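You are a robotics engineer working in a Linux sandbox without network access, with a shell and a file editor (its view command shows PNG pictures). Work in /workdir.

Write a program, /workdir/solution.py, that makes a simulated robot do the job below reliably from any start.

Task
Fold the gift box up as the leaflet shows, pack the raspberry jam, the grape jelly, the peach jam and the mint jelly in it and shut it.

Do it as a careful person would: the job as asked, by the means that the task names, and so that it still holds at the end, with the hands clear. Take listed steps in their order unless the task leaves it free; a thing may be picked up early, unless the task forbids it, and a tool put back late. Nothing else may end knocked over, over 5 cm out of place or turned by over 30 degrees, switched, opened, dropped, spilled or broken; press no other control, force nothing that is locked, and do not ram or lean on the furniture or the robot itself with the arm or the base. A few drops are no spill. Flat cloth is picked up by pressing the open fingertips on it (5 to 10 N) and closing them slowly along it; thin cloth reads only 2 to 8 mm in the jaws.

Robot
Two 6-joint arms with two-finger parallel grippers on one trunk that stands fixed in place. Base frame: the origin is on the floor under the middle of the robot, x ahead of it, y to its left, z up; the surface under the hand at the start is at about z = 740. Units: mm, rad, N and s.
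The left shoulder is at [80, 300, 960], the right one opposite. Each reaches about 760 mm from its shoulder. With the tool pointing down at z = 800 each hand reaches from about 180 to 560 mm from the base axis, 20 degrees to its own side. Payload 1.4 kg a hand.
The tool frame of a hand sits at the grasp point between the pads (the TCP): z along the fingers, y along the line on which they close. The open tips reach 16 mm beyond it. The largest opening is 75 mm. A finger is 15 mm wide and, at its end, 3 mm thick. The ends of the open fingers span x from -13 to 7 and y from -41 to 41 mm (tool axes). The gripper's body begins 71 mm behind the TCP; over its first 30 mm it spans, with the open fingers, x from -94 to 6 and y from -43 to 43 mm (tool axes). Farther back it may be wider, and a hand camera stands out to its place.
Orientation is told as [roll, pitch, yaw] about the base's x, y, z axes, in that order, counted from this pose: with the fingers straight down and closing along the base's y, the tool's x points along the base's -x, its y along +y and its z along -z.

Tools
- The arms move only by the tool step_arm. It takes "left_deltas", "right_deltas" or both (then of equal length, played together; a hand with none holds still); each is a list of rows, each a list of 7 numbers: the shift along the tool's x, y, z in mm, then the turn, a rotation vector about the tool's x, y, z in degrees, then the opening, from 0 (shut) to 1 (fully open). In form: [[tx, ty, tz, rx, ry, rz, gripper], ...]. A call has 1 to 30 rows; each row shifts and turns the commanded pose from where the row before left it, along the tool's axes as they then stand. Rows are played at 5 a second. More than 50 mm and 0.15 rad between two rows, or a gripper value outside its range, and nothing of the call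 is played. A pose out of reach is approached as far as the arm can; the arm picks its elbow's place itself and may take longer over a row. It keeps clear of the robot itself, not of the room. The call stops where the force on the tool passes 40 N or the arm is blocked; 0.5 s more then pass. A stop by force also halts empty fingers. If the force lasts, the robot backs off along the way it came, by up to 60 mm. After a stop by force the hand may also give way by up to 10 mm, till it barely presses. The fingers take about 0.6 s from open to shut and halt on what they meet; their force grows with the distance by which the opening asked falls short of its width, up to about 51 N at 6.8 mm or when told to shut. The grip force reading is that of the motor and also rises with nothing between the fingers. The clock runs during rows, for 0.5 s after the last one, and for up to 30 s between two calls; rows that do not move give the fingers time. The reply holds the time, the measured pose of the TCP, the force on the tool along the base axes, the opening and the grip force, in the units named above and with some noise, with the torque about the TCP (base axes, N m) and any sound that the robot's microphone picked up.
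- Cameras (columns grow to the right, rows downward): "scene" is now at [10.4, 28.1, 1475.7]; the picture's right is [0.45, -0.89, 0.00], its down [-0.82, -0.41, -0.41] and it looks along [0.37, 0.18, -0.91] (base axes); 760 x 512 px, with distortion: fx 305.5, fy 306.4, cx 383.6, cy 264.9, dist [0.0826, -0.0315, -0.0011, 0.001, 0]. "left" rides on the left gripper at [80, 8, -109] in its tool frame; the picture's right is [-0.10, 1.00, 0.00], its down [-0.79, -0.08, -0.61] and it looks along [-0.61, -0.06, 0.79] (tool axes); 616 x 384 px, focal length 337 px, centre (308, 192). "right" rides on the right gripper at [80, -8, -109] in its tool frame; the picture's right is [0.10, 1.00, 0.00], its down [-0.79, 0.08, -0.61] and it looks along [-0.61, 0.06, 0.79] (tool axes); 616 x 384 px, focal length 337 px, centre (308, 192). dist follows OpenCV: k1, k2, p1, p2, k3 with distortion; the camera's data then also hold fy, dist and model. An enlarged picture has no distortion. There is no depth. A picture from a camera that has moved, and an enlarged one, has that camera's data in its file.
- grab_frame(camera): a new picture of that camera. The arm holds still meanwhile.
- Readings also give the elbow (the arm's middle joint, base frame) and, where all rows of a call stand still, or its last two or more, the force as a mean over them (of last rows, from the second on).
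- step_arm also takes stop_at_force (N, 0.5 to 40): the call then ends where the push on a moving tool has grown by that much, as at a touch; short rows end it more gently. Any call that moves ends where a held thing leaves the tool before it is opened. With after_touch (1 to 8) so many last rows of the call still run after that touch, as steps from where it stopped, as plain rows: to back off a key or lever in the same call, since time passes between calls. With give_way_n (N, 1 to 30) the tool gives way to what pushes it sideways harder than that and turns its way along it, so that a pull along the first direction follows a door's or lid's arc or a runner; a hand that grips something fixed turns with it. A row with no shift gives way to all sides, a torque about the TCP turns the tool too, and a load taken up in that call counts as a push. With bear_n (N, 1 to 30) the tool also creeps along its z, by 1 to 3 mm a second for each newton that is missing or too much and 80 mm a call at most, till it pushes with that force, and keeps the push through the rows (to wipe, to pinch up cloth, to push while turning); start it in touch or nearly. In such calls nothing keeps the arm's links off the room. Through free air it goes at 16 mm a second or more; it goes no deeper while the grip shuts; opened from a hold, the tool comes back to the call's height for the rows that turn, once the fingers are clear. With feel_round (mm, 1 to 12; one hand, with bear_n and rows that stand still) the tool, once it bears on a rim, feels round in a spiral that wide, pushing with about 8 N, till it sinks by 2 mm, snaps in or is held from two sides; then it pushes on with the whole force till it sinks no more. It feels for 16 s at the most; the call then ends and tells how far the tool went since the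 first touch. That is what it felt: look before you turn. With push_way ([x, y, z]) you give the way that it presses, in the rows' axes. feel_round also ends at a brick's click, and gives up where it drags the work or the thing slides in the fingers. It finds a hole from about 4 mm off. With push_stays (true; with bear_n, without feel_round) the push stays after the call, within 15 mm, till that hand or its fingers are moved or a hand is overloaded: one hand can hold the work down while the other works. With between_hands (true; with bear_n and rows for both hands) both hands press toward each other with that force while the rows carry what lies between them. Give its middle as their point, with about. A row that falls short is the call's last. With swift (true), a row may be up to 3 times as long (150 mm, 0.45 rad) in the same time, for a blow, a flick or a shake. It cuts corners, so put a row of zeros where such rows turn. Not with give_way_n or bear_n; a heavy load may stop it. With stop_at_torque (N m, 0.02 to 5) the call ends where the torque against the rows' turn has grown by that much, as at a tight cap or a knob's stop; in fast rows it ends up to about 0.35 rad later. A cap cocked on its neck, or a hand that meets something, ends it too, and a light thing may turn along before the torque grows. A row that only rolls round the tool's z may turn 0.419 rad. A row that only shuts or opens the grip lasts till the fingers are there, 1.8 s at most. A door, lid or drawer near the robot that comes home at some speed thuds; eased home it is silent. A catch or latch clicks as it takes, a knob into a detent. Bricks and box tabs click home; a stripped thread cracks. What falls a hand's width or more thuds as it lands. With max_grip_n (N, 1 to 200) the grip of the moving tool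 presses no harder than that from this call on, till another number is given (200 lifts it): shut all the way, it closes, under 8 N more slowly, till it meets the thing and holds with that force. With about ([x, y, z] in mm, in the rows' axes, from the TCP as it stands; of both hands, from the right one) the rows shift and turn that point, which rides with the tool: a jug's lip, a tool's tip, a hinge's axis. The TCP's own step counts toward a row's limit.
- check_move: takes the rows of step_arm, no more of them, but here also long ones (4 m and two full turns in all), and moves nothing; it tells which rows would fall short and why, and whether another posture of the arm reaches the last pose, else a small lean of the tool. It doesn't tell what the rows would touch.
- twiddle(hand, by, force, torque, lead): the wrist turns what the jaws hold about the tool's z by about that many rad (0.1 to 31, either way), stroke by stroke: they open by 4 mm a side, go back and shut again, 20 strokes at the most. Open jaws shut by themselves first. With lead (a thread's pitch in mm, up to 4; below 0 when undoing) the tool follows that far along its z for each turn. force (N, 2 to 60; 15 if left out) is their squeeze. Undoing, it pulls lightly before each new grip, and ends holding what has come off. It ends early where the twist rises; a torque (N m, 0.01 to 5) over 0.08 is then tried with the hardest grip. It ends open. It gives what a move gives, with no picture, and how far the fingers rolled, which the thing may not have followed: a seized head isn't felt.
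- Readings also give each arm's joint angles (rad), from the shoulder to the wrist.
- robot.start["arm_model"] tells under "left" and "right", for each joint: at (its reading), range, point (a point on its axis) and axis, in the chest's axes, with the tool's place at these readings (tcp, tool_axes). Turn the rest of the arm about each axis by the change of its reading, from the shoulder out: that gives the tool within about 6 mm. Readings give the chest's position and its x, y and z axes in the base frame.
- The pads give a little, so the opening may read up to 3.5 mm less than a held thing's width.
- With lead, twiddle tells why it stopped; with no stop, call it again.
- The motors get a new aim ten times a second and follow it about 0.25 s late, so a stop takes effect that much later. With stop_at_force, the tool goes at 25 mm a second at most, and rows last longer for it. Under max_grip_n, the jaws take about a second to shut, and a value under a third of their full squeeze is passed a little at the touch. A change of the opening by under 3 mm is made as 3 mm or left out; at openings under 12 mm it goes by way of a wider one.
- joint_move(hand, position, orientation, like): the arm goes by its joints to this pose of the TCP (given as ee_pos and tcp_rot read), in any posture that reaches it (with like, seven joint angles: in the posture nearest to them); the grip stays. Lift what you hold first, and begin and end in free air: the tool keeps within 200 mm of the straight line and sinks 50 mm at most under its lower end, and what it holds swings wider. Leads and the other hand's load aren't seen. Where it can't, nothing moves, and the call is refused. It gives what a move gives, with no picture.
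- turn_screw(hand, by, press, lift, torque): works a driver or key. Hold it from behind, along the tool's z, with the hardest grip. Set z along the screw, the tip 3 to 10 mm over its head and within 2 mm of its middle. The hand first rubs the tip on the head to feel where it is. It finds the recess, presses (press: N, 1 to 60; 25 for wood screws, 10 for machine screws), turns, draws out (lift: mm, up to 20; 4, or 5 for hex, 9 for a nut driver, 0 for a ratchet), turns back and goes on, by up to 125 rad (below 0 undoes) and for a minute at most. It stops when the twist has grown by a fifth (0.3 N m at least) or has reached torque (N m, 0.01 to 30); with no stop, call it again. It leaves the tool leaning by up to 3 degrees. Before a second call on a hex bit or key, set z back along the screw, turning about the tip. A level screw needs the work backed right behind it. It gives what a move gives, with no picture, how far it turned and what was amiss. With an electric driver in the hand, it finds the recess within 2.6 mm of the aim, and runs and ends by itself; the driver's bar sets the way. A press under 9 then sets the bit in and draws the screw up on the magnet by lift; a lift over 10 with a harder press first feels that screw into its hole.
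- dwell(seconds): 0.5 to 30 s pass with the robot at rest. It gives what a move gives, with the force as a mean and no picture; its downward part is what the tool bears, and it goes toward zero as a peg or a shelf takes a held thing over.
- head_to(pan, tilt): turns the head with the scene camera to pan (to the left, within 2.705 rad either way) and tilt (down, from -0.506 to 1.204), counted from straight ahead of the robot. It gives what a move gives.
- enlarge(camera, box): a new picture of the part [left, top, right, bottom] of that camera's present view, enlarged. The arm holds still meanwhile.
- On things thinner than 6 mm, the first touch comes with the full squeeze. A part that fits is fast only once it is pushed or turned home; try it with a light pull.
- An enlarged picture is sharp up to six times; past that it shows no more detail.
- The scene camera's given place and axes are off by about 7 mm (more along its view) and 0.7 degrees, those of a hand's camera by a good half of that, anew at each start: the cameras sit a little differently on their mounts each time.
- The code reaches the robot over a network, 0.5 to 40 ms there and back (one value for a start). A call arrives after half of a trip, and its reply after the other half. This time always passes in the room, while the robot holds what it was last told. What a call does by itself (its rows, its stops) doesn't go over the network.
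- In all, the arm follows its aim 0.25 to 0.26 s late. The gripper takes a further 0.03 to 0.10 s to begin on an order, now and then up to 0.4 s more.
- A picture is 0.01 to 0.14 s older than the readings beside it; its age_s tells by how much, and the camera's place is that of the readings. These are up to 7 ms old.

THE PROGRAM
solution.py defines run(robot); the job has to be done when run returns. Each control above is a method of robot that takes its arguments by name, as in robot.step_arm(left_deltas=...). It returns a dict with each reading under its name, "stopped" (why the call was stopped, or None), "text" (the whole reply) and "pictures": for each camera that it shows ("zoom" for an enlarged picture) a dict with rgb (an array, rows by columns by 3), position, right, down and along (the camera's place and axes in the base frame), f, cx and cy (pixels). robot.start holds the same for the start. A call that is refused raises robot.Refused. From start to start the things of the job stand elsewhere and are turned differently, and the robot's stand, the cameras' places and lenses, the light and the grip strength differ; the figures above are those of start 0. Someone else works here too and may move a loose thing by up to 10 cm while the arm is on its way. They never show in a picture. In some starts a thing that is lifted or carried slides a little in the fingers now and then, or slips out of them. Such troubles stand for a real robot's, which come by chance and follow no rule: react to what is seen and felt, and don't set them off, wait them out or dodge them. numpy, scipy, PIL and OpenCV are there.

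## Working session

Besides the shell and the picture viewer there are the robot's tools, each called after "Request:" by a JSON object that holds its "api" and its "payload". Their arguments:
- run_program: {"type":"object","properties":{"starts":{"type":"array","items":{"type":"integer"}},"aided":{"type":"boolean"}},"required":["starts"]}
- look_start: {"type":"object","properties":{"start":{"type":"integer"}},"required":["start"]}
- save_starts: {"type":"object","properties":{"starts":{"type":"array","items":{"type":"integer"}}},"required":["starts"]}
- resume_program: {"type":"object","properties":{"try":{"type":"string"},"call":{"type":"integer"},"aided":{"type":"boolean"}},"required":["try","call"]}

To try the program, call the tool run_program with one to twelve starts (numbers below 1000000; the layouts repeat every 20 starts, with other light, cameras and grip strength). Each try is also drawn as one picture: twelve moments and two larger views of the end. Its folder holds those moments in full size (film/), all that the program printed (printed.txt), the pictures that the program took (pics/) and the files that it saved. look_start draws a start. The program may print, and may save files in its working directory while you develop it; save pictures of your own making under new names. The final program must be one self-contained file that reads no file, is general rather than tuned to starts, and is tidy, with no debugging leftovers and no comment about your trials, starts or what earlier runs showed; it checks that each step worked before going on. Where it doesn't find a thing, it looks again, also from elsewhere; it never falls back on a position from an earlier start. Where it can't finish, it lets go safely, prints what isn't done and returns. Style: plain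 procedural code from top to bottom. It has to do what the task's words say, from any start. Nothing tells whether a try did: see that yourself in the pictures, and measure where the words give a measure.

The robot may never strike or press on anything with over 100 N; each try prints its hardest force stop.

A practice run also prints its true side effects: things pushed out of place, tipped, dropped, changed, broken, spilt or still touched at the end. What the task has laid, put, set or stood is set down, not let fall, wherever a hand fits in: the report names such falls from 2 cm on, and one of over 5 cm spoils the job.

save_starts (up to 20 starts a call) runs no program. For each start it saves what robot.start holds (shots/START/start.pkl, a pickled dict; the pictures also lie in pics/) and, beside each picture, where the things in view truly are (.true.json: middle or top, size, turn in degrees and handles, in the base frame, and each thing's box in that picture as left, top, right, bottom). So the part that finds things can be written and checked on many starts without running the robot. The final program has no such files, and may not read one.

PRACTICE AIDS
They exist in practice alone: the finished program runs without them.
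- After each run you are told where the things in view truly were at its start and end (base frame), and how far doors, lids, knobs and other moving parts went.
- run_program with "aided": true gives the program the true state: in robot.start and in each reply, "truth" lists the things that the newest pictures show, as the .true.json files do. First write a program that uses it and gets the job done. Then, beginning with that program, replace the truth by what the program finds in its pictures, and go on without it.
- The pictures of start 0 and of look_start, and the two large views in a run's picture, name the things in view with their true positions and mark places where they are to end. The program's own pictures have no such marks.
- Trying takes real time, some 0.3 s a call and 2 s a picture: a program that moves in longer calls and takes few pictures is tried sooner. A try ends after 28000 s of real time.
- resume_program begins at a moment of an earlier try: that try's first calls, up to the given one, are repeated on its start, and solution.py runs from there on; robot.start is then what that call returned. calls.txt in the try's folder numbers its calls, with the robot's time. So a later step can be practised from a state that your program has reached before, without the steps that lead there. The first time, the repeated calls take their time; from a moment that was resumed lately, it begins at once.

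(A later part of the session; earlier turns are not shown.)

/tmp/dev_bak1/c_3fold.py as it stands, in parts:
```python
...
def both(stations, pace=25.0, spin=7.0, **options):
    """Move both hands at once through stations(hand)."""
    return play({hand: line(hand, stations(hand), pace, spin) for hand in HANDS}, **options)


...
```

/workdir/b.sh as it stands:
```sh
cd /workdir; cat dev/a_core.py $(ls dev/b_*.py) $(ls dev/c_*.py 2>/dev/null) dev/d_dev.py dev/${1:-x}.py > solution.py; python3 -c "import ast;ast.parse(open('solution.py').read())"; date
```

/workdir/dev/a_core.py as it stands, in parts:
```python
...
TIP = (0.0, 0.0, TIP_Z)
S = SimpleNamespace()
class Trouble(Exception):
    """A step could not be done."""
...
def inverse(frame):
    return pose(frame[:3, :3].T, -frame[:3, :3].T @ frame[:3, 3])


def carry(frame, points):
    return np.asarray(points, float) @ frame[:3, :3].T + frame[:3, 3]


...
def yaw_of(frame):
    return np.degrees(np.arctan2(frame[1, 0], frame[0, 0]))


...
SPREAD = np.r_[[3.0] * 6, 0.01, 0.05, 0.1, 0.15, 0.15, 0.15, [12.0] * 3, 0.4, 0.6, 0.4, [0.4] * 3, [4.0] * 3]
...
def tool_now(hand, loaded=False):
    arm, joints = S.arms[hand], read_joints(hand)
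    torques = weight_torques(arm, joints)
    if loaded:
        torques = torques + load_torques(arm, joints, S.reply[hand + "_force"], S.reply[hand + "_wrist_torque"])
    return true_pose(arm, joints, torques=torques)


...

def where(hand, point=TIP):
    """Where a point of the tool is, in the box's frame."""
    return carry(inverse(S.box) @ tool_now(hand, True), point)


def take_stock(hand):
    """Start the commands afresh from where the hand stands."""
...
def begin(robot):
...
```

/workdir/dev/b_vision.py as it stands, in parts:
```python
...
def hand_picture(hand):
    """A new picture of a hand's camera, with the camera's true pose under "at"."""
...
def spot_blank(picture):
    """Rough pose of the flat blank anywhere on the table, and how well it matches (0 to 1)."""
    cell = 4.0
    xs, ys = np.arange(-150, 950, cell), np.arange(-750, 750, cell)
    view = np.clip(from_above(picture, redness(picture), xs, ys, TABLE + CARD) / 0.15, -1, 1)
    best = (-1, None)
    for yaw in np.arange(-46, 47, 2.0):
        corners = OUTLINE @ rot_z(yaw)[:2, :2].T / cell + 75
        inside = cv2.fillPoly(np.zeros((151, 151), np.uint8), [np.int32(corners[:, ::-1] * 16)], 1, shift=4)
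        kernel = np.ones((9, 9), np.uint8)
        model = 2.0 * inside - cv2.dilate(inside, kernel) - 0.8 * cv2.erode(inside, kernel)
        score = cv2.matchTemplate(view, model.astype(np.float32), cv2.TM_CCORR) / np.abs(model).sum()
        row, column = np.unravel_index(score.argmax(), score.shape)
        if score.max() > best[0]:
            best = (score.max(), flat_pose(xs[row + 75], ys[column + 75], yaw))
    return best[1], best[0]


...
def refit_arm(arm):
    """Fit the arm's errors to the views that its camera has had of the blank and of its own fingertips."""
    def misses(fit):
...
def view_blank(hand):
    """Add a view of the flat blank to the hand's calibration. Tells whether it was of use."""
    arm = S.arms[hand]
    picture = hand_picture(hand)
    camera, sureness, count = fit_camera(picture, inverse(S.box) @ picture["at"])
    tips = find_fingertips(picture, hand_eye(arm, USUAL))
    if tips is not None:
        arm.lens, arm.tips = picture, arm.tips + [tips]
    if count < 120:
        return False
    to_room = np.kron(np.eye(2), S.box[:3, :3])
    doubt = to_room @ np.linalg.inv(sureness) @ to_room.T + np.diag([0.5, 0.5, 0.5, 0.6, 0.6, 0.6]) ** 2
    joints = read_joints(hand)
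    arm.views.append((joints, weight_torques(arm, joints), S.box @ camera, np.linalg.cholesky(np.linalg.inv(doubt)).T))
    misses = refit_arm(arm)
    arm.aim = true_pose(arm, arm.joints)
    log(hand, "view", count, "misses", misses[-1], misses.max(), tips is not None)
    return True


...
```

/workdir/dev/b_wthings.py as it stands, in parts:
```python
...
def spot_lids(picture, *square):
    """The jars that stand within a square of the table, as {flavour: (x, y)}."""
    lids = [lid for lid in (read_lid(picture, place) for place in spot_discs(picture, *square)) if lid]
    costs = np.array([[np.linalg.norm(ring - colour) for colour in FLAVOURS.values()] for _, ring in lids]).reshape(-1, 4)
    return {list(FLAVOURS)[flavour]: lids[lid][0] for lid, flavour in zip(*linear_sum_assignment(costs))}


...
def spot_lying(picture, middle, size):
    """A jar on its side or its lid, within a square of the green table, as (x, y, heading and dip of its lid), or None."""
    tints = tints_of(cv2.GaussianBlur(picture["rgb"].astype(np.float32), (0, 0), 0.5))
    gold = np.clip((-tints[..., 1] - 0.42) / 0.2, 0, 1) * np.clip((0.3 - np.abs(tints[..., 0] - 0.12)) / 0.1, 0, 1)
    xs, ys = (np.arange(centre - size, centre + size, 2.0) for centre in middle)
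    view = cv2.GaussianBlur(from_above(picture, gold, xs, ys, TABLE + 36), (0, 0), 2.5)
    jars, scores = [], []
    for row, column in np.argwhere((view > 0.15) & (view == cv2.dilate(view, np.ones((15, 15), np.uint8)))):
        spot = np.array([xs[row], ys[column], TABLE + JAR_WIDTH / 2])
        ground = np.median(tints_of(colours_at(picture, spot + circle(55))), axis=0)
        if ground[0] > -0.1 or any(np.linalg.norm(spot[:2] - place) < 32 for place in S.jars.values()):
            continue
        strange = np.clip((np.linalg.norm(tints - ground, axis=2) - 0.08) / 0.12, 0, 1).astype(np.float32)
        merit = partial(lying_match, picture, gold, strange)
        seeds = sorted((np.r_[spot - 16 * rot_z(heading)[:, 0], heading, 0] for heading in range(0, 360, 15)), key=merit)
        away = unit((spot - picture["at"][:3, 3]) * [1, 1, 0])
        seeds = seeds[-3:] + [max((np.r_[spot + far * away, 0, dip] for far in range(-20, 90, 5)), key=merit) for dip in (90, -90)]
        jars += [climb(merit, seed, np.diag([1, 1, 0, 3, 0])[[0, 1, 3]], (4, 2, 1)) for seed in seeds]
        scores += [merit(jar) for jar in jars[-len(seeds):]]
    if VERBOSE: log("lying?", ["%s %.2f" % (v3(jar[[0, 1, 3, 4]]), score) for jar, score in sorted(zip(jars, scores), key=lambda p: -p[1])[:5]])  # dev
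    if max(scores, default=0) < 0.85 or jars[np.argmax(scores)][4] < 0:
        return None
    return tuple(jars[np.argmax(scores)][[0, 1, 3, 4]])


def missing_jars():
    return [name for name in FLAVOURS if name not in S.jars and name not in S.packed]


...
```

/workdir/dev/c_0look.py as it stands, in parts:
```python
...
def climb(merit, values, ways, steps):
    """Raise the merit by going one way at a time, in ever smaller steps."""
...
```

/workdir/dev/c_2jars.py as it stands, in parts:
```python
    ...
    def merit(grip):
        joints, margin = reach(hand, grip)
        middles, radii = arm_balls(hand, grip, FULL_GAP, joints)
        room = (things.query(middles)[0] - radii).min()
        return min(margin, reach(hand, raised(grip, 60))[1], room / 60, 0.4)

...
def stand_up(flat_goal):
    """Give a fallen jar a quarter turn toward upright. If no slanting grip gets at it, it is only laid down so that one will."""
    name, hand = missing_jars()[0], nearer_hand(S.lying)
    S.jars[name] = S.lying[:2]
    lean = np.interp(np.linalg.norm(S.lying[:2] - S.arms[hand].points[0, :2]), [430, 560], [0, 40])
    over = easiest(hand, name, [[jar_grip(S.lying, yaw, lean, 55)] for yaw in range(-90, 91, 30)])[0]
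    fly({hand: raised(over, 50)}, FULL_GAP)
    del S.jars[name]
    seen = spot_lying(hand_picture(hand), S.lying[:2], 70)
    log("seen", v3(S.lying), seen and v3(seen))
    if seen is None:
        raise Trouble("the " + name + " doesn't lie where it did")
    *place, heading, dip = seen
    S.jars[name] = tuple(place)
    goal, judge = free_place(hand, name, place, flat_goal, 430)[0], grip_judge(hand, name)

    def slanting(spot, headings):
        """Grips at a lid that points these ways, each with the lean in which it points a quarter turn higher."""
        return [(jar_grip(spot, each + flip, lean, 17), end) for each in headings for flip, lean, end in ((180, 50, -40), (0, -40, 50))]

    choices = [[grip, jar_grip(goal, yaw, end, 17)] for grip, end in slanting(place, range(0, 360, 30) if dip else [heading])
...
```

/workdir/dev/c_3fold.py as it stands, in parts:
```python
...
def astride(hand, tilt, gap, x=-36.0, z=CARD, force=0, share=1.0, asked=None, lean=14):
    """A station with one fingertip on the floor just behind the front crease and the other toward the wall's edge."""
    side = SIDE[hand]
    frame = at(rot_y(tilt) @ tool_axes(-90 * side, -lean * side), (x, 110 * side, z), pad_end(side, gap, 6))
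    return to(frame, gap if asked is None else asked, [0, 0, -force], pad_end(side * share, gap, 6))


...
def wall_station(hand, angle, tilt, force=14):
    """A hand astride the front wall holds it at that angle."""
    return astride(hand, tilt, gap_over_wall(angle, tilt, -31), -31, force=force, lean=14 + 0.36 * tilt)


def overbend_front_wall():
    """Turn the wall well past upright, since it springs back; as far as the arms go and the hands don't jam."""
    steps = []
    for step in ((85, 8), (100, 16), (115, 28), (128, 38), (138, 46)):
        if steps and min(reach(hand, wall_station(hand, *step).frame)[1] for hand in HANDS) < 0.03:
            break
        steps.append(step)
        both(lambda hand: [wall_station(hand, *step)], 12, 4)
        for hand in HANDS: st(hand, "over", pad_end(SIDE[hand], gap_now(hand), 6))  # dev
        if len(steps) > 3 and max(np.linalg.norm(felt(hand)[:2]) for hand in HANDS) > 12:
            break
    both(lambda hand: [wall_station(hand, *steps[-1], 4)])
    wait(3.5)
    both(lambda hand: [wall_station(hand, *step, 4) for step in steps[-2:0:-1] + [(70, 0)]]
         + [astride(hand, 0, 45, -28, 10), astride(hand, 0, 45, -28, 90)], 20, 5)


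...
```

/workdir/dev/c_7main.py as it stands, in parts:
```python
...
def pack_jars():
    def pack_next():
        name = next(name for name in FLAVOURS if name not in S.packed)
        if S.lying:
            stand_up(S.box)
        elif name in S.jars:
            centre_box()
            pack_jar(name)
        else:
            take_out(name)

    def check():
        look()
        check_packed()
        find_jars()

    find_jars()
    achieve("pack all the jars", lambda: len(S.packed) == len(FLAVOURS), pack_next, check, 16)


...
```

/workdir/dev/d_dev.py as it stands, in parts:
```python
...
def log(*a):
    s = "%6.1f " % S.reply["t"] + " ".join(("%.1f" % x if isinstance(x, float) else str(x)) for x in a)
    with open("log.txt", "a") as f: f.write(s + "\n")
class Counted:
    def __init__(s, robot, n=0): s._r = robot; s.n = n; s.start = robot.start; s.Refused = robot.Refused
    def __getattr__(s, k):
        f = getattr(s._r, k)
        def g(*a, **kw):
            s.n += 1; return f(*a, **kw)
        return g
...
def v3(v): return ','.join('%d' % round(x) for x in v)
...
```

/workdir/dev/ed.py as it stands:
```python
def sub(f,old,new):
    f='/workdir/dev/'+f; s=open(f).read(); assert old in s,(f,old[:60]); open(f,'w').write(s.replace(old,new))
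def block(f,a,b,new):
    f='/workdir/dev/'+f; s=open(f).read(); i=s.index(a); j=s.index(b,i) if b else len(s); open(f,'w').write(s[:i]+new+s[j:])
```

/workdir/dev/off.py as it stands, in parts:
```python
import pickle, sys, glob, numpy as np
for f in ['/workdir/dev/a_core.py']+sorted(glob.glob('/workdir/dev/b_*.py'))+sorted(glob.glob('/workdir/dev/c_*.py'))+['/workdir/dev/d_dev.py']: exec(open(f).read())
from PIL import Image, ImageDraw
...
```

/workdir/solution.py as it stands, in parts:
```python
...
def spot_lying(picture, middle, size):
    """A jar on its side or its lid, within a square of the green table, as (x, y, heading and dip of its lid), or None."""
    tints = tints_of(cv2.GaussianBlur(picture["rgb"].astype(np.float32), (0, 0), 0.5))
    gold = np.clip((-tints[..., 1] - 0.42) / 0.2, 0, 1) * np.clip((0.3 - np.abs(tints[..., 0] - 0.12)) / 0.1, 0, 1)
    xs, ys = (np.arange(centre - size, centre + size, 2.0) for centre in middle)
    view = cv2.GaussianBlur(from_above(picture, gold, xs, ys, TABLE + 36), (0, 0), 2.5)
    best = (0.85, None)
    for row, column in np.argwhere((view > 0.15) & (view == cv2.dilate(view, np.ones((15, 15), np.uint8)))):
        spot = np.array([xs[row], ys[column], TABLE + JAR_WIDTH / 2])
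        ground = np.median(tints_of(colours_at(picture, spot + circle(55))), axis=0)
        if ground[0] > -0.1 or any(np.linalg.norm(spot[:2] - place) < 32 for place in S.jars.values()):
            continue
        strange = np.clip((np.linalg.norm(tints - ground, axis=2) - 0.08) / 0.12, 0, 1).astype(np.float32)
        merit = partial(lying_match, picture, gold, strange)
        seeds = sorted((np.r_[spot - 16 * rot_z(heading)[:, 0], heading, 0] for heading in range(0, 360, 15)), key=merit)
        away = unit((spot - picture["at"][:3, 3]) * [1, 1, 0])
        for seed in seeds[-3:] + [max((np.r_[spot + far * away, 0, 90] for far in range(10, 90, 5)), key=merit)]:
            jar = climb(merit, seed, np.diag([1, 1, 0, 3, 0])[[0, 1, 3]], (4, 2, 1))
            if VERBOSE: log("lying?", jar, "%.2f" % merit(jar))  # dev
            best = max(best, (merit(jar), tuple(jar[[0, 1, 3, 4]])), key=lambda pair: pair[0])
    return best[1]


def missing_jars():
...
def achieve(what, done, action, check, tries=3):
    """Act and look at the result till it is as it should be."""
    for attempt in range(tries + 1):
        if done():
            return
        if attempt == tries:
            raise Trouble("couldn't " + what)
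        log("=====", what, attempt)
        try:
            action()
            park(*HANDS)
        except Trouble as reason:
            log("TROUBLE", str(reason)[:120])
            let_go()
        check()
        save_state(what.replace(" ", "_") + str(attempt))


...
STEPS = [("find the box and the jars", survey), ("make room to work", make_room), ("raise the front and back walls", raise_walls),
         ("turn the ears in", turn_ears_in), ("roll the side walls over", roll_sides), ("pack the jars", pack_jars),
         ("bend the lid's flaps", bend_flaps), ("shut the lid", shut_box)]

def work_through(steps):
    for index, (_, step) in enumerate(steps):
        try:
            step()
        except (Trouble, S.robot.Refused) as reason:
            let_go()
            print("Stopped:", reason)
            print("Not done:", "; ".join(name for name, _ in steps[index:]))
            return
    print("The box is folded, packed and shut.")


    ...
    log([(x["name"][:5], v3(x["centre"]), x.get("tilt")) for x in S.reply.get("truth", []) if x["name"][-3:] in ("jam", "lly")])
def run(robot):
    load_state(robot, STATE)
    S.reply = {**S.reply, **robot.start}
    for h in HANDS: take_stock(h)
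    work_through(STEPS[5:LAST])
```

```bash
cd /workdir && cat > /tmp/e.py <<'EOF'
exec(open('/workdir/dev/ed.py').read())
block('b_wthings.py','        seeds = seeds[-3:] + [max(','def missing_jars','''        for seed in seeds[-3:] + [max((np.r_[spot + far * away, 0, 90] for far in range(10, 90, 5)), key=merit)]:
            jar = climb(merit, seed, np.diag([1, 1, 0, 3, 0])[[0, 1, 3]], (4, 2, 1))
            best = max(best, (merit(jar), tuple(jar[[0, 1, 3, 4]])), key=lambda pair: pair[0])
    return best[1]


''')
sub('b_wthings.py','    jars, scores = [], []\n','    best = (0.85, None)\n')
sub('c_2jars.py','''    seen = spot_lying(hand_picture(hand), S.lying[:2], 70)
    log("seen", v3(S.lying), seen and v3(seen))
    if seen is None:
        raise Trouble("the " + name + " doesn't lie where it did")
''','''    picture = hand_picture(hand)
    seen = spot_lying(picture, S.lying[:2], 70)
    log("seen", v3(S.lying), seen and v3(seen))
    if seen is None or name in spot_lids(picture, S.lying[:2], 70):
        raise Trouble("the " + name + " doesn't lie there")
''')
sub('c_7main.py','check, 16)','check, 20)')
sub('c_3fold.py','''    both(lambda hand: [wall_station(hand, *step, 4) for step in steps[-2:0:-1] + [(70, 0)]]
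         + [astride(hand, 0, 45, -28, 10), astride(hand, 0, 45, -28, 90)], 20, 5)''','''    both(lambda hand: [wall_station(hand, *step, 4) for step in steps[-2:0:-1]]
         + [astride(hand, 4, 34, -30, 7), astride(hand, 0, 45, -28, 14), astride(hand, 0, 45, -28, 90)], 20, 5)''')
EOF
python3 /tmp/e.py; cat dev/c_5lid.py; sed -n 150,330p dev/b_vision.py
```

```text
# ---------------------------------------------------------------- the lid

def flap_station(axes, name, angle, spot, lid=0, slack=0):
    """The front fingertip on a spot of one of the lid's flaps, and the other finger behind the lid."""
    frames = panel_frames({"back": 90, "lid": lid, name: angle})
    tip = carry(frames[name], [*spot, 0])
    depth = carry(inverse(frames["lid"]), tip)[2] / abs(frames["lid"][:3, 2] @ axes[:, 1])
    gap = min(depth + slack, FULL_GAP)
    point = pad_end(-np.sign(axes[0, 1]), gap, 3)
    return to(at(axes, tip, point), gap, point=point)


def tuck_station(hand, tuck, slack, reach, lid, tilt=0):
    side = SIDE[hand]
    axes = rot_y(-tilt) @ tool_axes(-90 * side, -30 * side)
    return flap_station(axes, "tuck", tuck, (185.8 + reach, 10 * side), lid, slack)


def wing_station(hand, wing, slack):
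    side = SIDE[hand]
    return flap_station(tool_axes(-90 * side, -62 * side), hand + " wing", wing, (149, side * 154), 0, slack)


def tuck_grip(hand, y, lean, tuck=0, lid=0, pitch=None, gap=CARD):
    """The pose that has the back fingertip on the tuck flap, with the fingers along the flap unless a pitch is given."""
    side = SIDE[hand]
    spot = carry(panel_frames({"back": 90, "lid": lid, "tuck": tuck})["tuck"], [185.8 + 39, y * side, 0])
    axes = rot_y(-(lid + tuck if pitch is None else pitch)) @ tool_axes(-90 * side, -lean * side)
    return at(axes, spot, pad_end(side, gap))


def hold_tuck(hand, y, lean):
    """Pinch the upright tuck flap and press the box to the table by it."""
    grip = tuck_grip(hand, y, lean)
    fly({hand: backed(grip, 40)}, 60)
    go(hand, to(grip, pace=15), to(gap=0), max_grip_n=200)
    go(hand, to(grip, push=[0, 0, -10]))
    st(hand, "tuck held")


def fold_wing(hand):
    """With the box held by the other hand, sweep a wing forward and squeeze it toward the lid."""
    holder = other(hand)
    hold_tuck(holder, 20, 28)
    first = wing_station(hand, -40, FULL_GAP).frame
    fly({hand: backed(first, 45)}, FULL_GAP)
    go(hand, first)
    snap("wing", (60, 70), (20, 120 * SIDE[hand]))
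    steps = [(angle, FULL_GAP) for angle in (-10, 15, 40, 68, 95)] + [(118, 20), (125, 2), (140, 0), (150, 0), (157, 0)]
    follow(hand, [wing_station(hand, *step) for step in steps])
    wait(3)
    last = wing_station(hand, 85, FULL_GAP)
    go(hand, wing_station(hand, 135, 0), wing_station(hand, 115, 15), last, pace=15)
    go(hand, backed(last.frame, 50))
    S.angles[hand + " wing"] = 92
    grip = tool_now(holder, True)
    go(holder, grip, to(gap=50), backed(grip, 45))


def fold_tuck():
    """Bend the tuck flap forward in a pinch, and then on with the back fingertip."""
    hand, y, lean = "left", -55, 40

    def station(tuck, pitch, gap, push=None):
        return to(tuck_grip(hand, y, lean, tuck, 3, pitch, gap), gap, push, pad_end(SIDE[hand], gap))

    hold_tuck(hand, y, lean)
    snap("tuck", (60, 60), (20, 60))
    for tuck in (20, 40, 58, 72):
        go(hand, to(tuck_grip(hand, y, lean, tuck, 3), push=[1.5, 0, -8]), pace=12)
        st(hand, "rot")
    for step in ((76, 74, 13), (86, 70, 18), (96, 66, 24), (106, 64, 30), (116, 64, 36)):
        go(hand, station(*step, [2.5, 0, -8]), pace=8)
        st(hand, "on", pad_end(SIDE[hand], step[2]))
    wait(2)
    go(hand, station(95, 64, 36), station(75, 64, 36), station(58, 60, 36), pace=12)
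    go(hand, backed(station(58, 60, 36).frame, 45))
    S.angles["tuck"] = 60


def lid_station(hand, lid, tilt, gap, force):
    """The back fingertip on the lid."""
    side = SIDE[hand]
    point = pad_end(side, gap, 3)
    spot = carry(panel_frames({"back": 90, "lid": lid})["lid"], [106.2 + 58, 10 * side, 0])
    return to(at(rot_y(-tilt) @ tool_axes(-90 * side, -30 * side), spot, point), gap, [-0.15 * force, 0, -force], point)


def lead_tuck_in(hand):
    """Squeeze the tuck flap toward the lid and bring both down, so that the flap goes in behind the front wall."""
    start = max(S.angles.get("lid", 0), 2)
    first = tuck_station(hand, S.angles["tuck"] - 10, FULL_GAP, 46, start, 0.55 * start)
    fly({hand: backed(first.frame, 40)}, FULL_GAP)
    go(hand, first)
    snap("lid", (60, 60), (0, -80))
    follow(hand, [tuck_station(hand, *step, start + 2, 0.55 * start)
                  for step in ((75, FULL_GAP, 46), (98, FULL_GAP, 44), (114, 12, 41), (120, 0, 38 - start / 6))], most=30)
    follow(hand, [tuck_station(hand, 120, 0, 38 - lid / 6, lid, 0.55 * lid) for lid in (12, 16, 22, 30, 38, 45, 51, 57, 62)
                  if lid > start + 4], most=30)


def shut_lid():
    hand, lid = "left", S.angles.get("lid", 0)
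    if lid < 52:
        lead_tuck_in(hand)
        steps = [(67, 24, 30, 6), (73, 11, 31, 7), (79, 0, 33, 8)]
    else:
        first = lid_station(hand, lid - 10, -8, 38, 0).frame
        fly({hand: raised(first, 40)}, 38)
        go(hand, first)
        steps = [(angle, -8, 38, 8) for angle in (67, 73, 79) if angle > lid]
    for step in steps + [(85, -8, 38, 10), (90, -10, 40, 14)]:
        go(hand, lid_station(hand, *step), pace=8)
        st(hand, "home", pad_end(SIDE[hand], step[2], 3))
    wait(3)
    lift_off(hand)
    S.angles.update(lid=90, tuck=90)


def look_at_lid():
    """From above, a lid that is ajar looks much like a shut one, so a hand's camera looks from the side too."""
    expected = {name: S.angles.get(name, 0) for name in ("lid", "tuck")}
    look(*expected)
    fly({"left": at(tool_axes(-90, -25), (10, 250, 55))}, FULL_GAP)
    S.angles.update(expected)
    picture = hand_picture("left")
    guess = (S.box, dict(S.angles))  # dev
    seen = fit_box(picture, tuple(expected))[1]
    S.angles.update({name: seen[name] for name in expected})
    log_look(picture, guess, tuple(expected))  # dev
    park("left")
    rgb = picture["rgb"].astype(np.float32)
    near = np.ones((7, 7), np.uint8)
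    border = (cv2.dilate(np.uint8((red > 0.08) & (rgb[..., 1] > 1.1 * rgb[..., 2])), near)
              & cv2.dilate(np.uint8(red < -0.08), near)
              & (np.uint8(red > 0) - cv2.erode(np.uint8(red > 0), np.ones((3, 3), np.uint8))))
    pixels = np.argwhere(border)[::4, ::-1] + 0.5
    if len(pixels) < 30:
        return camera, np.zeros((6, 6)), 0
    tree, change = cKDTree(points), np.zeros(6)

    def on_blank(change):
        return on_level(picture, nudged(camera, change), pixels, 2.0)[:, :2]

    for reach in (20, 20, 14, 10, 10, 7, 5, 4, 3, 2, 2, 1, 1):
        distance, index = tree.query(on_blank(change))
        close = distance < 3 * reach + 2
        change = least_squares(
            lambda c: np.r_[((on_blank(c) - points[index]) * normals[index]).sum(1)[close], 0.05 * c],
            change, loss="cauchy", f_scale=reach / 1.5, max_nfev=6).x
    for reach in (6, 5):
        camera = nudged(camera, change)
        facing = ((camera[:2, 3] - points) * normals).sum(1) > 0
        edge = np.c_[points, np.where(facing, 0, CARD)]
        spots = project(picture, camera, edge)
        run = project(picture, camera, edge + np.c_[normals[:, 1], -normals[:, 0], np.zeros(len(edge))]) - spots
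        across = unit(np.c_[run[:, 1], -run[:, 0]] + 1e-9)
        steps = np.arange(-reach, reach + 0.01, 0.25)
        probes = spots[:, None] + steps[:, None] * across[:, None]
        colour, profile = sample(red, probes), sample(rgb[..., 1] - rgb[..., 0], probes)
        seen = (colour[:, :4].mean(1) > 0.08) & (colour[:, -4:].mean(1) < -0.08)
        low, high = profile[:, :4].mean(1, keepdims=True), profile[:, -4:].mean(1, keepdims=True)
        found = spots + across * (reach + 0.125 - 0.25 * np.clip((profile - low) / (high - low + 1e-6), 0, 1).sum(1))[:, None]
        result = least_squares(
            lambda c: np.r_[((project(picture, nudged(camera, c), edge) - found) * across).sum(1)[seen], 0.02 * c],
            np.zeros(6), loss="cauchy", f_scale=0.5)
        change = result.x
    return nudged(camera, change), result.jac.T @ result.jac / 4, int((np.abs(result.fun[:-6]) < 1).sum())


def find_fingertips(picture, eye):
    """Pixels of the open fingers' outer corners, or None where they don't stand out."""
    found = []
    for u, v in project(picture, eye, TIP_CORNERS):
        left, top = int(u - 35), int(v - 35)
        patch = picture["rgb"][top:top + 80, left:left + 70, 1].astype(np.float32)
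        patch = cv2.GaussianBlur(cv2.resize(patch, None, fx=4, fy=4, interpolation=cv2.INTER_CUBIC), (0, 0), 1.5)
        _, labels = cv2.connectedComponents(np.uint8(patch < (np.percentile(patch[-60:], 15) + np.median(patch[:40])) / 2))
        rows, columns = np.nonzero(labels == np.bincount(labels[-1], minlength=2)[1:].argmax() + 1)
        if len(rows) < 1500 or rows.min() < 8:
            return None
        found.append([left + (columns[rows < rows.min() + 8].mean() + 0.5) / 4, top + rows.min() / 4])
    return np.array(found)


# ---------------------------------------------------------------- calibration

def refit_arm(arm):
    """Fit the arm's errors to the views that its camera has had of the blank and of its own fingertips."""
    def misses(fit):
        parts = [(fit - USUAL) / SPREAD]
        eye = hand_eye(arm, fit)
        for joints, torques, seen, weight in arm.views:
            camera = true_pose(arm, joints, fit, torques) @ eye
            parts.append(weight @ np.r_[300 * rotvec(camera[:3, :3] @ seen[:3, :3].T), camera[:3, 3] - seen[:3, 3]])
        if arm.tips:
            parts.append((project(arm.lens, eye, TIP_CORNERS) - np.median(arm.tips, axis=0)).ravel() / 0.5)
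        return np.concatenate(parts)

    result = least_squares(misses, arm.fit, x_scale=SPREAD, loss="soft_l1", f_scale=2.0, max_nfev=12)
    arm.fit = result.x
    return np.linalg.norm(result.fun[24:24 + 6 * len(arm.views)].reshape(-1, 6), axis=1)


def view_blank(hand):
    """Add a view of the flat blank to the hand's calibration. Tells whether it was of use."""
    arm = S.arms[hand]
    picture = hand_picture(hand)
    camera, sureness, count = fit_camera(picture, inverse(S.box) @ picture["at"])
    tips = find_fingertips(picture, hand_eye(arm, USUAL))
    if tips is not None:
        arm.lens, arm.tips = picture, arm.tips + [tips]
    if count < 120:
        return False
    to_room = np.kron(np.eye(2), S.box[:3, :3])
    doubt = to_room @ np.linalg.inv(sureness) @ to_room.T + np.diag([0.5, 0.5, 0.5, 0.6, 0.6, 0.6]) ** 2
    joints = read_joints(hand)
    arm.views.append((joints, weight_torques(arm, joints), S.box @ camera, np.linalg.cholesky(np.linalg.inv(doubt)).T))
    misses = refit_arm(arm)
    arm.aim = true_pose(arm, arm.joints)
    log(hand, "view", count, "misses", misses[-1], misses.max(), tips is not None)
    return True


def viewing_pose(hand, yaw, lean_x, lean_y, spot, height):
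    """A pose at that height from which the hand's camera sees the spot of the box just above its fingertips."""
    side = SIDE[hand]
    axes = rot_x(side * lean_x) @ rot_y(lean_y) @ rot_z(side * yaw) @ DOWN
    ray, eye = axes @ unit([-0.45, 0, 0.89]), axes @ [80, 0, -109]
    target = carry(S.box, [spot[0], side * spot[1], 0])
    return pose(axes, target - ray * (height + eye[2]) / -ray[2] - eye)


VIEWS = [(0, 0, 0, (40, 90), 210), (-60, 0, 0, (40, 90), 160), (-100, -10, 0, (20, 130), 130),
         (-45, 15, -25, (20, 110), 130), (0, -40, 0, (0, 130), 130), (40, 0, 15, (40, 120), 130),
         (0, 0, -10, (60, 140), 110), (-80, -25, 15, (-30, 90), 130), (-20, 0, 0, (-20, -60), 150)]


def park_pose(hand):
    return pose(rot_z(-20 * SIDE[hand]) @ DOWN, [230, 450 * SIDE[hand], 960])


def park(*hands):
    targets = {hand: park_pose(hand) for hand in hands if apart(S.arms[hand].aim, park_pose(hand))[0] > 30}
    if targets:
        fly(targets, FULL_GAP)


def blank_picture():
    return scene_picture(carry(S.box, [[x, y, 0] for x in (-125, 265) for y in (-280, 280)]))


def find_blank():
    """Find the flat blank with the head's camera. Returns the picture and that camera's pose in the blank's frame."""
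    for pan in (0.0, 0.4, -0.4):
        S.box, match = spot_blank(turn_head(pan))
        picture = blank_picture()
        camera, _, count = fit_camera(picture, inverse(S.box) @ picture["at"])
        if count > 300:
            seen = picture["at"] @ inverse(camera)
            S.box = flat_pose(seen[0, 3], seen[1, 3], yaw_of(seen))
            log("blank", S.box[:2, 3], yaw_of(S.box), match, count)
            return picture, camera
    raise Trouble("the flat box isn't to be seen")


def survey():
    """Find the blank and trim the pose of the head's camera by it, since it lies on the table."""
    S.gains = {camera: colour_gains(S.robot.start["pictures"][camera]) for camera in ("scene", *HANDS)}
    park(*HANDS)
    S.scene_error = np.eye(4)
    picture, camera = find_blank()
    S.scene_error = inverse(picture["at"]) @ S.box @ camera
    picture = turn_head(0.0)
    S.leaflet = spot_leaflet(picture)
    S.drawings = S.leaflet[sample(redness(picture), project(picture, picture["at"], S.leaflet)) > 0.12]
    log("leaflet", S.leaflet[S.leaflet[:, 2] < 741][[0, -1], :2].tolist() if len(S.leaflet) else None)
    find_jars()


def calibrate(views):
    """Show the flat blank to both hands' cameras. If it was moved meanwhile, those views are taken again."""
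    for _ in range(3):
        before, kept = S.box, {hand: (list(arm.views), arm.fit) for hand, arm in S.arms.items()}
        for hand, arm in S.arms.items():
            for view in views:
                targets = [viewing_pose(hand, *view[:3], spot, view[4]) for spot in (view[3], (20, 190), (150, 130))]
                targets = [target for target in targets if reach(hand, target)[1] > 0 and target[0, 3] > 190]
                if targets:
                    fly({hand: targets[0]}, FULL_GAP)
                    view_blank(hand)
            park(hand)
        find_blank()
        if max(apart(before, S.box) / np.array([2, 0.5])) < 1 and all(len(arm.views) > 2 for arm in S.arms.values()):
            return
        for hand, arm in S.arms.items():
            arm.views, arm.fit = kept[hand]
            take_stock(hand)
    raise Trouble("the hands' cameras didn't get a steady view of the flat box")
```

```bash
cd /workdir && cat > dev/final.py <<'EOF'
import ast, glob, re, symtable, builtins
src = "".join(open(f).read() for f in ["/workdir/dev/a_core.py"] + sorted(glob.glob("/workdir/dev/b_*.py")) + sorted(glob.glob("/workdir/dev/c_*.py")))
DEV = {"st", "log", "snap", "save_state", "tr", "tab", "log_look"}
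lines = src.split("\n"); drop = {i for i, l in enumerate(lines) if l.endswith("# dev")}
for n in ast.walk(ast.parse(src)):
    if isinstance(n, ast.Expr) and isinstance(n.value, ast.Call) and getattr(n.value.func, "id", "") in DEV:
        if lines[n.lineno - 1][:n.col_offset].strip() and n.lineno - 1 not in drop: print("INLINE", lines[n.lineno - 1])
        drop |= set(range(n.lineno - 1, n.end_lineno))
out = "\n".join(l for i, l in enumerate(lines) if i not in drop)
head = '''def work_through(steps):
    for index, (_, step) in enumerate(steps):
'''
assert head in out
out = out.replace(head, '''def run(robot):
    begin(robot)
    for index, (_, step) in enumerate(STEPS):
''').replace("in steps[index:]))", "in STEPS[index:]))")
out = re.sub(r"\n{4,}", "\n\n\n", out).rstrip("\n") + "\n"
open("/workdir/solution.py", "w").write(out)
tree = ast.parse(out)
loads = {n.id for n in ast.walk(tree) if isinstance(n, ast.Name) and isinstance(n.ctx, ast.Load)}
top = symtable.symtable(out, "s", "exec")
defined = {s.get_name() for s in top.get_symbols() if s.is_assigned() or s.is_imported()}
print("unused globals", sorted(defined - loads - {"run"}))
def undefined(t):
    return {s.get_name() for s in t.get_symbols() if s.is_global() and s.is_referenced()} | set().union(*[undefined(c) for c in t.get_children()])
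print("undefined", sorted(undefined(top) - defined - set(dir(builtins))))
for f in ast.walk(tree):
    if isinstance(f, ast.FunctionDef):
        st_ = {n.id for n in ast.walk(f) if isinstance(n, ast.Name) and isinstance(n.ctx, ast.Store)} | {a.arg for a in f.args.args}
        ld = {n.id for n in ast.walk(f) if isinstance(n, ast.Name) and isinstance(n.ctx, ast.Load)}
        if st_ - ld - {"_"}: print("unused in", f.name, st_ - ld - {"_"})
print(len(out.split("\n")), "lines; longest", max(map(len, out.split("\n"))), "; over 130:", sum(len(l) > 130 for l in out.split("\n")))
EOF
python3 dev/final.py; cat dev/c_0look.py
```

```text
unused globals ['_', 'where']
undefined []
unused in view_blank {'misses'}
unused in find_blank {'match'}
2095 lines; longest 138 ; over 130: 3


# ---------------------------------------------------------------- the box in pictures

MAP_MIDDLE = 270


def make_blank_map():
    """The flat blank with a pixel to the mm: which panel lies there, or -1."""
    chart = np.full((2 * MAP_MIDDLE, 2 * MAP_MIDDLE), -1, np.int32)
    for index, panel in enumerate(PANELS.values()):
        cv2.fillPoly(chart, [np.int32((panel.outline[:, ::-1] + MAP_MIDDLE) * 16)], index, shift=4)
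    return chart


BLANK_MAP = make_blank_map()


def panel_at(points):
    cells = np.clip(points[..., :2] + MAP_MIDDLE + 0.5, 0, 2 * MAP_MIDDLE - 1).astype(int)
    return BLANK_MAP[cells[..., 0], cells[..., 1]]


def make_cut_edges():
    """Points along the blank's cut edges, the outward direction at each, and the panel it belongs to."""
    rows = []
    for index, panel in enumerate(PANELS.values()):
        points, normals = along_outline(panel.outline, 3.0)
        normals = normals * -np.sign(cv2.contourArea(np.float32(panel.outline), True))
        rows += [[*point, CARD / 2, *normal, 0, index] for point, normal in zip(points, normals) if panel_at(point + normal) < 0]
    rows = np.array(rows)
    return rows[:, :3], rows[:, 3:6], rows[:, 6].astype(int)


CUTS, CUT_NORMALS, CUT_PANELS = make_cut_edges()
FACES = [(index, np.c_[panel.outline, np.full(len(panel.outline), z)])
         for index, panel in enumerate(PANELS.values()) for z in (0, CARD)]
FACE_CORNERS = np.vstack([corners for _, corners in FACES])
FACE_PANELS = np.concatenate([[index] * len(corners) for index, corners in FACES])
FACE_ENDS = np.cumsum([len(corners) for _, corners in FACES])[:-1]


def box_clues(picture):
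    """How much each pixel looks like card, and like one of its cut edges, where the flutes show as dashes.

    The card that is drawn on the leaflet doesn't count, and off the table it has to be redder than the wooden floor.
    """
    rgb = cv2.GaussianBlur(picture["rgb"].astype(np.float32), (0, 0), 0.6)
    red = redness(picture)
    white = (rgb[..., 2] > 0.8 * rgb[..., 0]) & (red > -0.06)
    dy, dx = np.gradient(np.log(rgb[..., 0] + 15))
    xx, xy, yy = (cv2.GaussianBlur(product, (0, 0), 1.3) for product in (dx * dx, dx * dy, dy * dy))
    dashes = np.minimum(np.sqrt(np.maximum((xx + yy) / 2 - np.hypot((xx - yy) / 2, xy), 0)) / 0.1, 1)
    dashes[cv2.morphologyEx(cv2.erode(np.uint8(white), np.ones((3, 3))), cv2.MORPH_DILATE, np.ones((13, 13))) > 0] = 0.15
    most = np.ones(red.shape, np.float32)
    for u, v in np.clip(project(picture, picture["at"], S.drawings), -1e4, 1e4):
        cv2.circle(most, (int(u), int(v)), int(picture["f"] / 50), 0, -1)
    table = cv2.morphologyEx(np.uint8(red < -0.1), cv2.MORPH_OPEN, np.ones((5, 5)))
    if table.any():
        cv2.fillConvexPoly(table, cv2.convexHull(cv2.findNonZero(table)), 1)
    card = np.where(table, (red + 0.03) / 0.12, np.maximum((red - 0.125) / 0.05, -0.6))
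    return np.where(white, -1, np.clip(card, -1, most)).astype(np.float32), dashes


def box_match(picture, clues, place, angles):
    """How well the box, placed (x, y, yaw) and folded like that, explains a picture: by its outline and its cut edges."""
    card, dashes = clues
    frames = flat_pose(*place) @ np.array(list(panel_frames(angles).values())[1:])
    axes, origins, camera = frames[:, :3, :3], frames[:, :3, 3], picture["at"]
    corners = np.einsum("nij,nj->ni", axes[FACE_PANELS], FACE_CORNERS) + origins[FACE_PANELS]
    shape = np.zeros(card.shape, np.uint8)
    for face in np.split(np.int32((project(picture, camera, corners) - 0.5) * 16), FACE_ENDS):
        cv2.fillPoly(shape, [face], 1, shift=4)
    points = np.einsum("nij,nj->ni", axes[CUT_PANELS], CUTS) + origins[CUT_PANELS]
    rays = unit(camera[:3, 3] - points)
    facing = (np.einsum("nij,nj->ni", axes[CUT_PANELS], CUT_NORMALS) * rays).sum(1)
    points, rays, facing = (values[facing > 0.3] for values in (points, rays, facing))
    starts, ways = (points - origins[:, None]) @ axes, rays @ axes
    lengths = (CARD / 2 - starts[..., 2]) / (ways[..., 2] + 1e-9)
    hidden = ((panel_at(starts + lengths[..., None] * ways) == np.arange(len(PANELS))[:, None]) & (lengths > 2)).any(0)
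    edges = (facing * (sample(dashes, project(picture, camera, points)) - 0.2))[~hidden].sum()
    pixel = np.linalg.norm(camera[:3, 3] - origins[0]) / picture["f"]
    return cv2.mean(card, shape)[0] * cv2.countNonZero(shape) * pixel ** 2 + 40 * edges


def climb(merit, values, ways, steps):
    """Raise the merit by going one way at a time, in ever smaller steps."""
    best = merit(values)
    for step in steps:
        for _ in range(6):
            before = best
            for way in ways:
                for change in (step * way, -step * way):
                    while (score := merit(values + change)) > best:
                        values, best = values + change, score
            if best == before:
                break
    return values


def fit_box(picture, names):
    """The box's place and angles in a picture. The named creases may stand anyhow, the others about as last known."""
    clues = box_clues(picture)
    free = [name for name in PANELS if name not in ("floor", *S.locked)
            and (name in names or S.angles.get(name, 0) > 5 or name == "lid" and "back" in S.locked)]
    known = np.array([*S.box[:2, 3], yaw_of(S.box)] + [S.angles.get(name, 0) for name in free])
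    doubt = np.array([0, 0, 0] + [0.3 if name in names else 2.0 for name in free])
    unit_ways = dict(zip(["x", "y", "yaw"] + free, np.eye(len(known))))
    slide = [unit_ways["x"], unit_ways["y"], 0.3 * unit_ways["yaw"]]
    x, front, back = (unit_ways.get(name, np.zeros(len(known))) for name in ("x", "front", "back"))
    together = [x - 0.9 * front, x + 0.33 * back, x - 0.9 * front + 0.33 * back, back - 0.7 * front - 0.5 * x]
    ways = slide + ([] if "back" in S.locked else together) + [1.5 * unit_ways[name] for name in free]

    def angles_of(values):
        angles = dict(zip(free, values[3:]), **S.locked)
        for hand in HANDS:
            if angles.get(hand + " outer", 0) > 78:
                angles.update({hand + " top": 83, hand + " inner": 97})
        return {**angles, "floor": angles["back"] if 0 < angles.get("back", 0) < 45 else 0}

    def merit(values):
        return (box_match(picture, clues, values[:3], angles_of(values)) - doubt @ np.abs(values - known)
                - 100 * np.clip(-values[3:], 0, None).sum())

    results = []
    for seed in (None, 50, 12)[:3 if names else 1]:
        values = np.where([seed is not None and name in names for name in unit_ways], seed or 0, known)
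        for steps in ((24, 8, 3), (2,)):
            values = climb(merit, values, slide, steps)
            for name in (name for name in (*names, "front", "back", "lid", "tuck") if name in free):
                way = unit_ways[name]
                values = max([values] + [values + (angle - values @ way) * way for angle in np.arange(0, 126, 2.5)], key=merit)
            values = climb(merit, values, ways, (2, 1))
        results.append(values)
    values = climb(merit, max(results, key=merit), ways, (0.4,))
    return flat_pose(*values[:3]), angles_of(values)


def box_points(angles=None):
    """Points all over the box, in the room's frame."""
    frames = panel_frames(S.angles if angles is None else angles)
    return np.vstack([carry(S.box @ frames[name], panel.grid) for name, panel in PANELS.items()])


def look(*names):
    """Park the hands and see where the box is and how it is folded."""
    park(*HANDS)
    for _ in range(3):
        points = np.vstack([box_points(), box_points({**S.angles, **dict.fromkeys(names, 0)})])
        picture = scene_picture(np.vstack([points + [35, 35, 0], points - [35, 35, 0]]))
        guess = (S.box, dict(S.angles))  # dev
        before, (S.box, S.angles) = S.box, fit_box(picture, names)
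        log_look(picture, guess, names)  # dev
        if apart(before, S.box)[0] < 25:
            return
```

```bash
cd /workdir && cat > /tmp/e.py <<'EOF'
exec(open('/workdir/dev/ed.py').read())
w='''def where(hand, point=TIP):
    """Where a point of the tool is, in the box's frame."""
    return carry(inverse(S.box) @ tool_now(hand, True), point)


'''
sub('a_core.py',w,''); sub('d_dev.py','class Counted:',w+'class Counted:')
sub('b_vision.py','''    result = least_squares(misses, arm.fit, x_scale=SPREAD, loss="soft_l1", f_scale=2.0, max_nfev=12)
    arm.fit = result.x
    return np.linalg.norm(result.fun[24:24 + 6 * len(arm.views)].reshape(-1, 6), axis=1)
''','''    arm.fit = least_squares(misses, arm.fit, x_scale=SPREAD, loss="soft_l1", f_scale=2.0, max_nfev=12).x
''')
sub('b_vision.py','    misses = refit_arm(arm)\n','    refit_arm(arm)\n')
sub('b_vision.py','''"misses", misses[-1], misses.max(), tips is not None)
    return True
''','''tips is not None)
''')
sub('b_vision.py','''    if count < 120:
        return False
''','''    if count < 120:
        return
''')
sub('b_vision.py',"calibration. Tells whether it was of use.","calibration, if it shows enough of its edge.")
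sub('b_vision.py','Rough pose of the flat blank anywhere on the table, and how well it matches (0 to 1).','Rough pose of the flat blank anywhere on the table.')
sub('b_vision.py','    return best[1], best[0]\n','    return best[1]\n')
sub('b_vision.py','S.box, match = spot_blank','S.box = spot_blank')
sub('b_vision.py','yaw_of(S.box), match, count)','yaw_of(S.box), count)')
EOF
python3 /tmp/e.py; python3 dev/final.py; awk 'length>125{print FILENAME": "FNR": "length}' solution.py | wc -l; sh b.sh
```

```text
unused globals ['_']
undefined []
2087 lines; longest 138 ; over 130: 3
17
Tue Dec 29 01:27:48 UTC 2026
```

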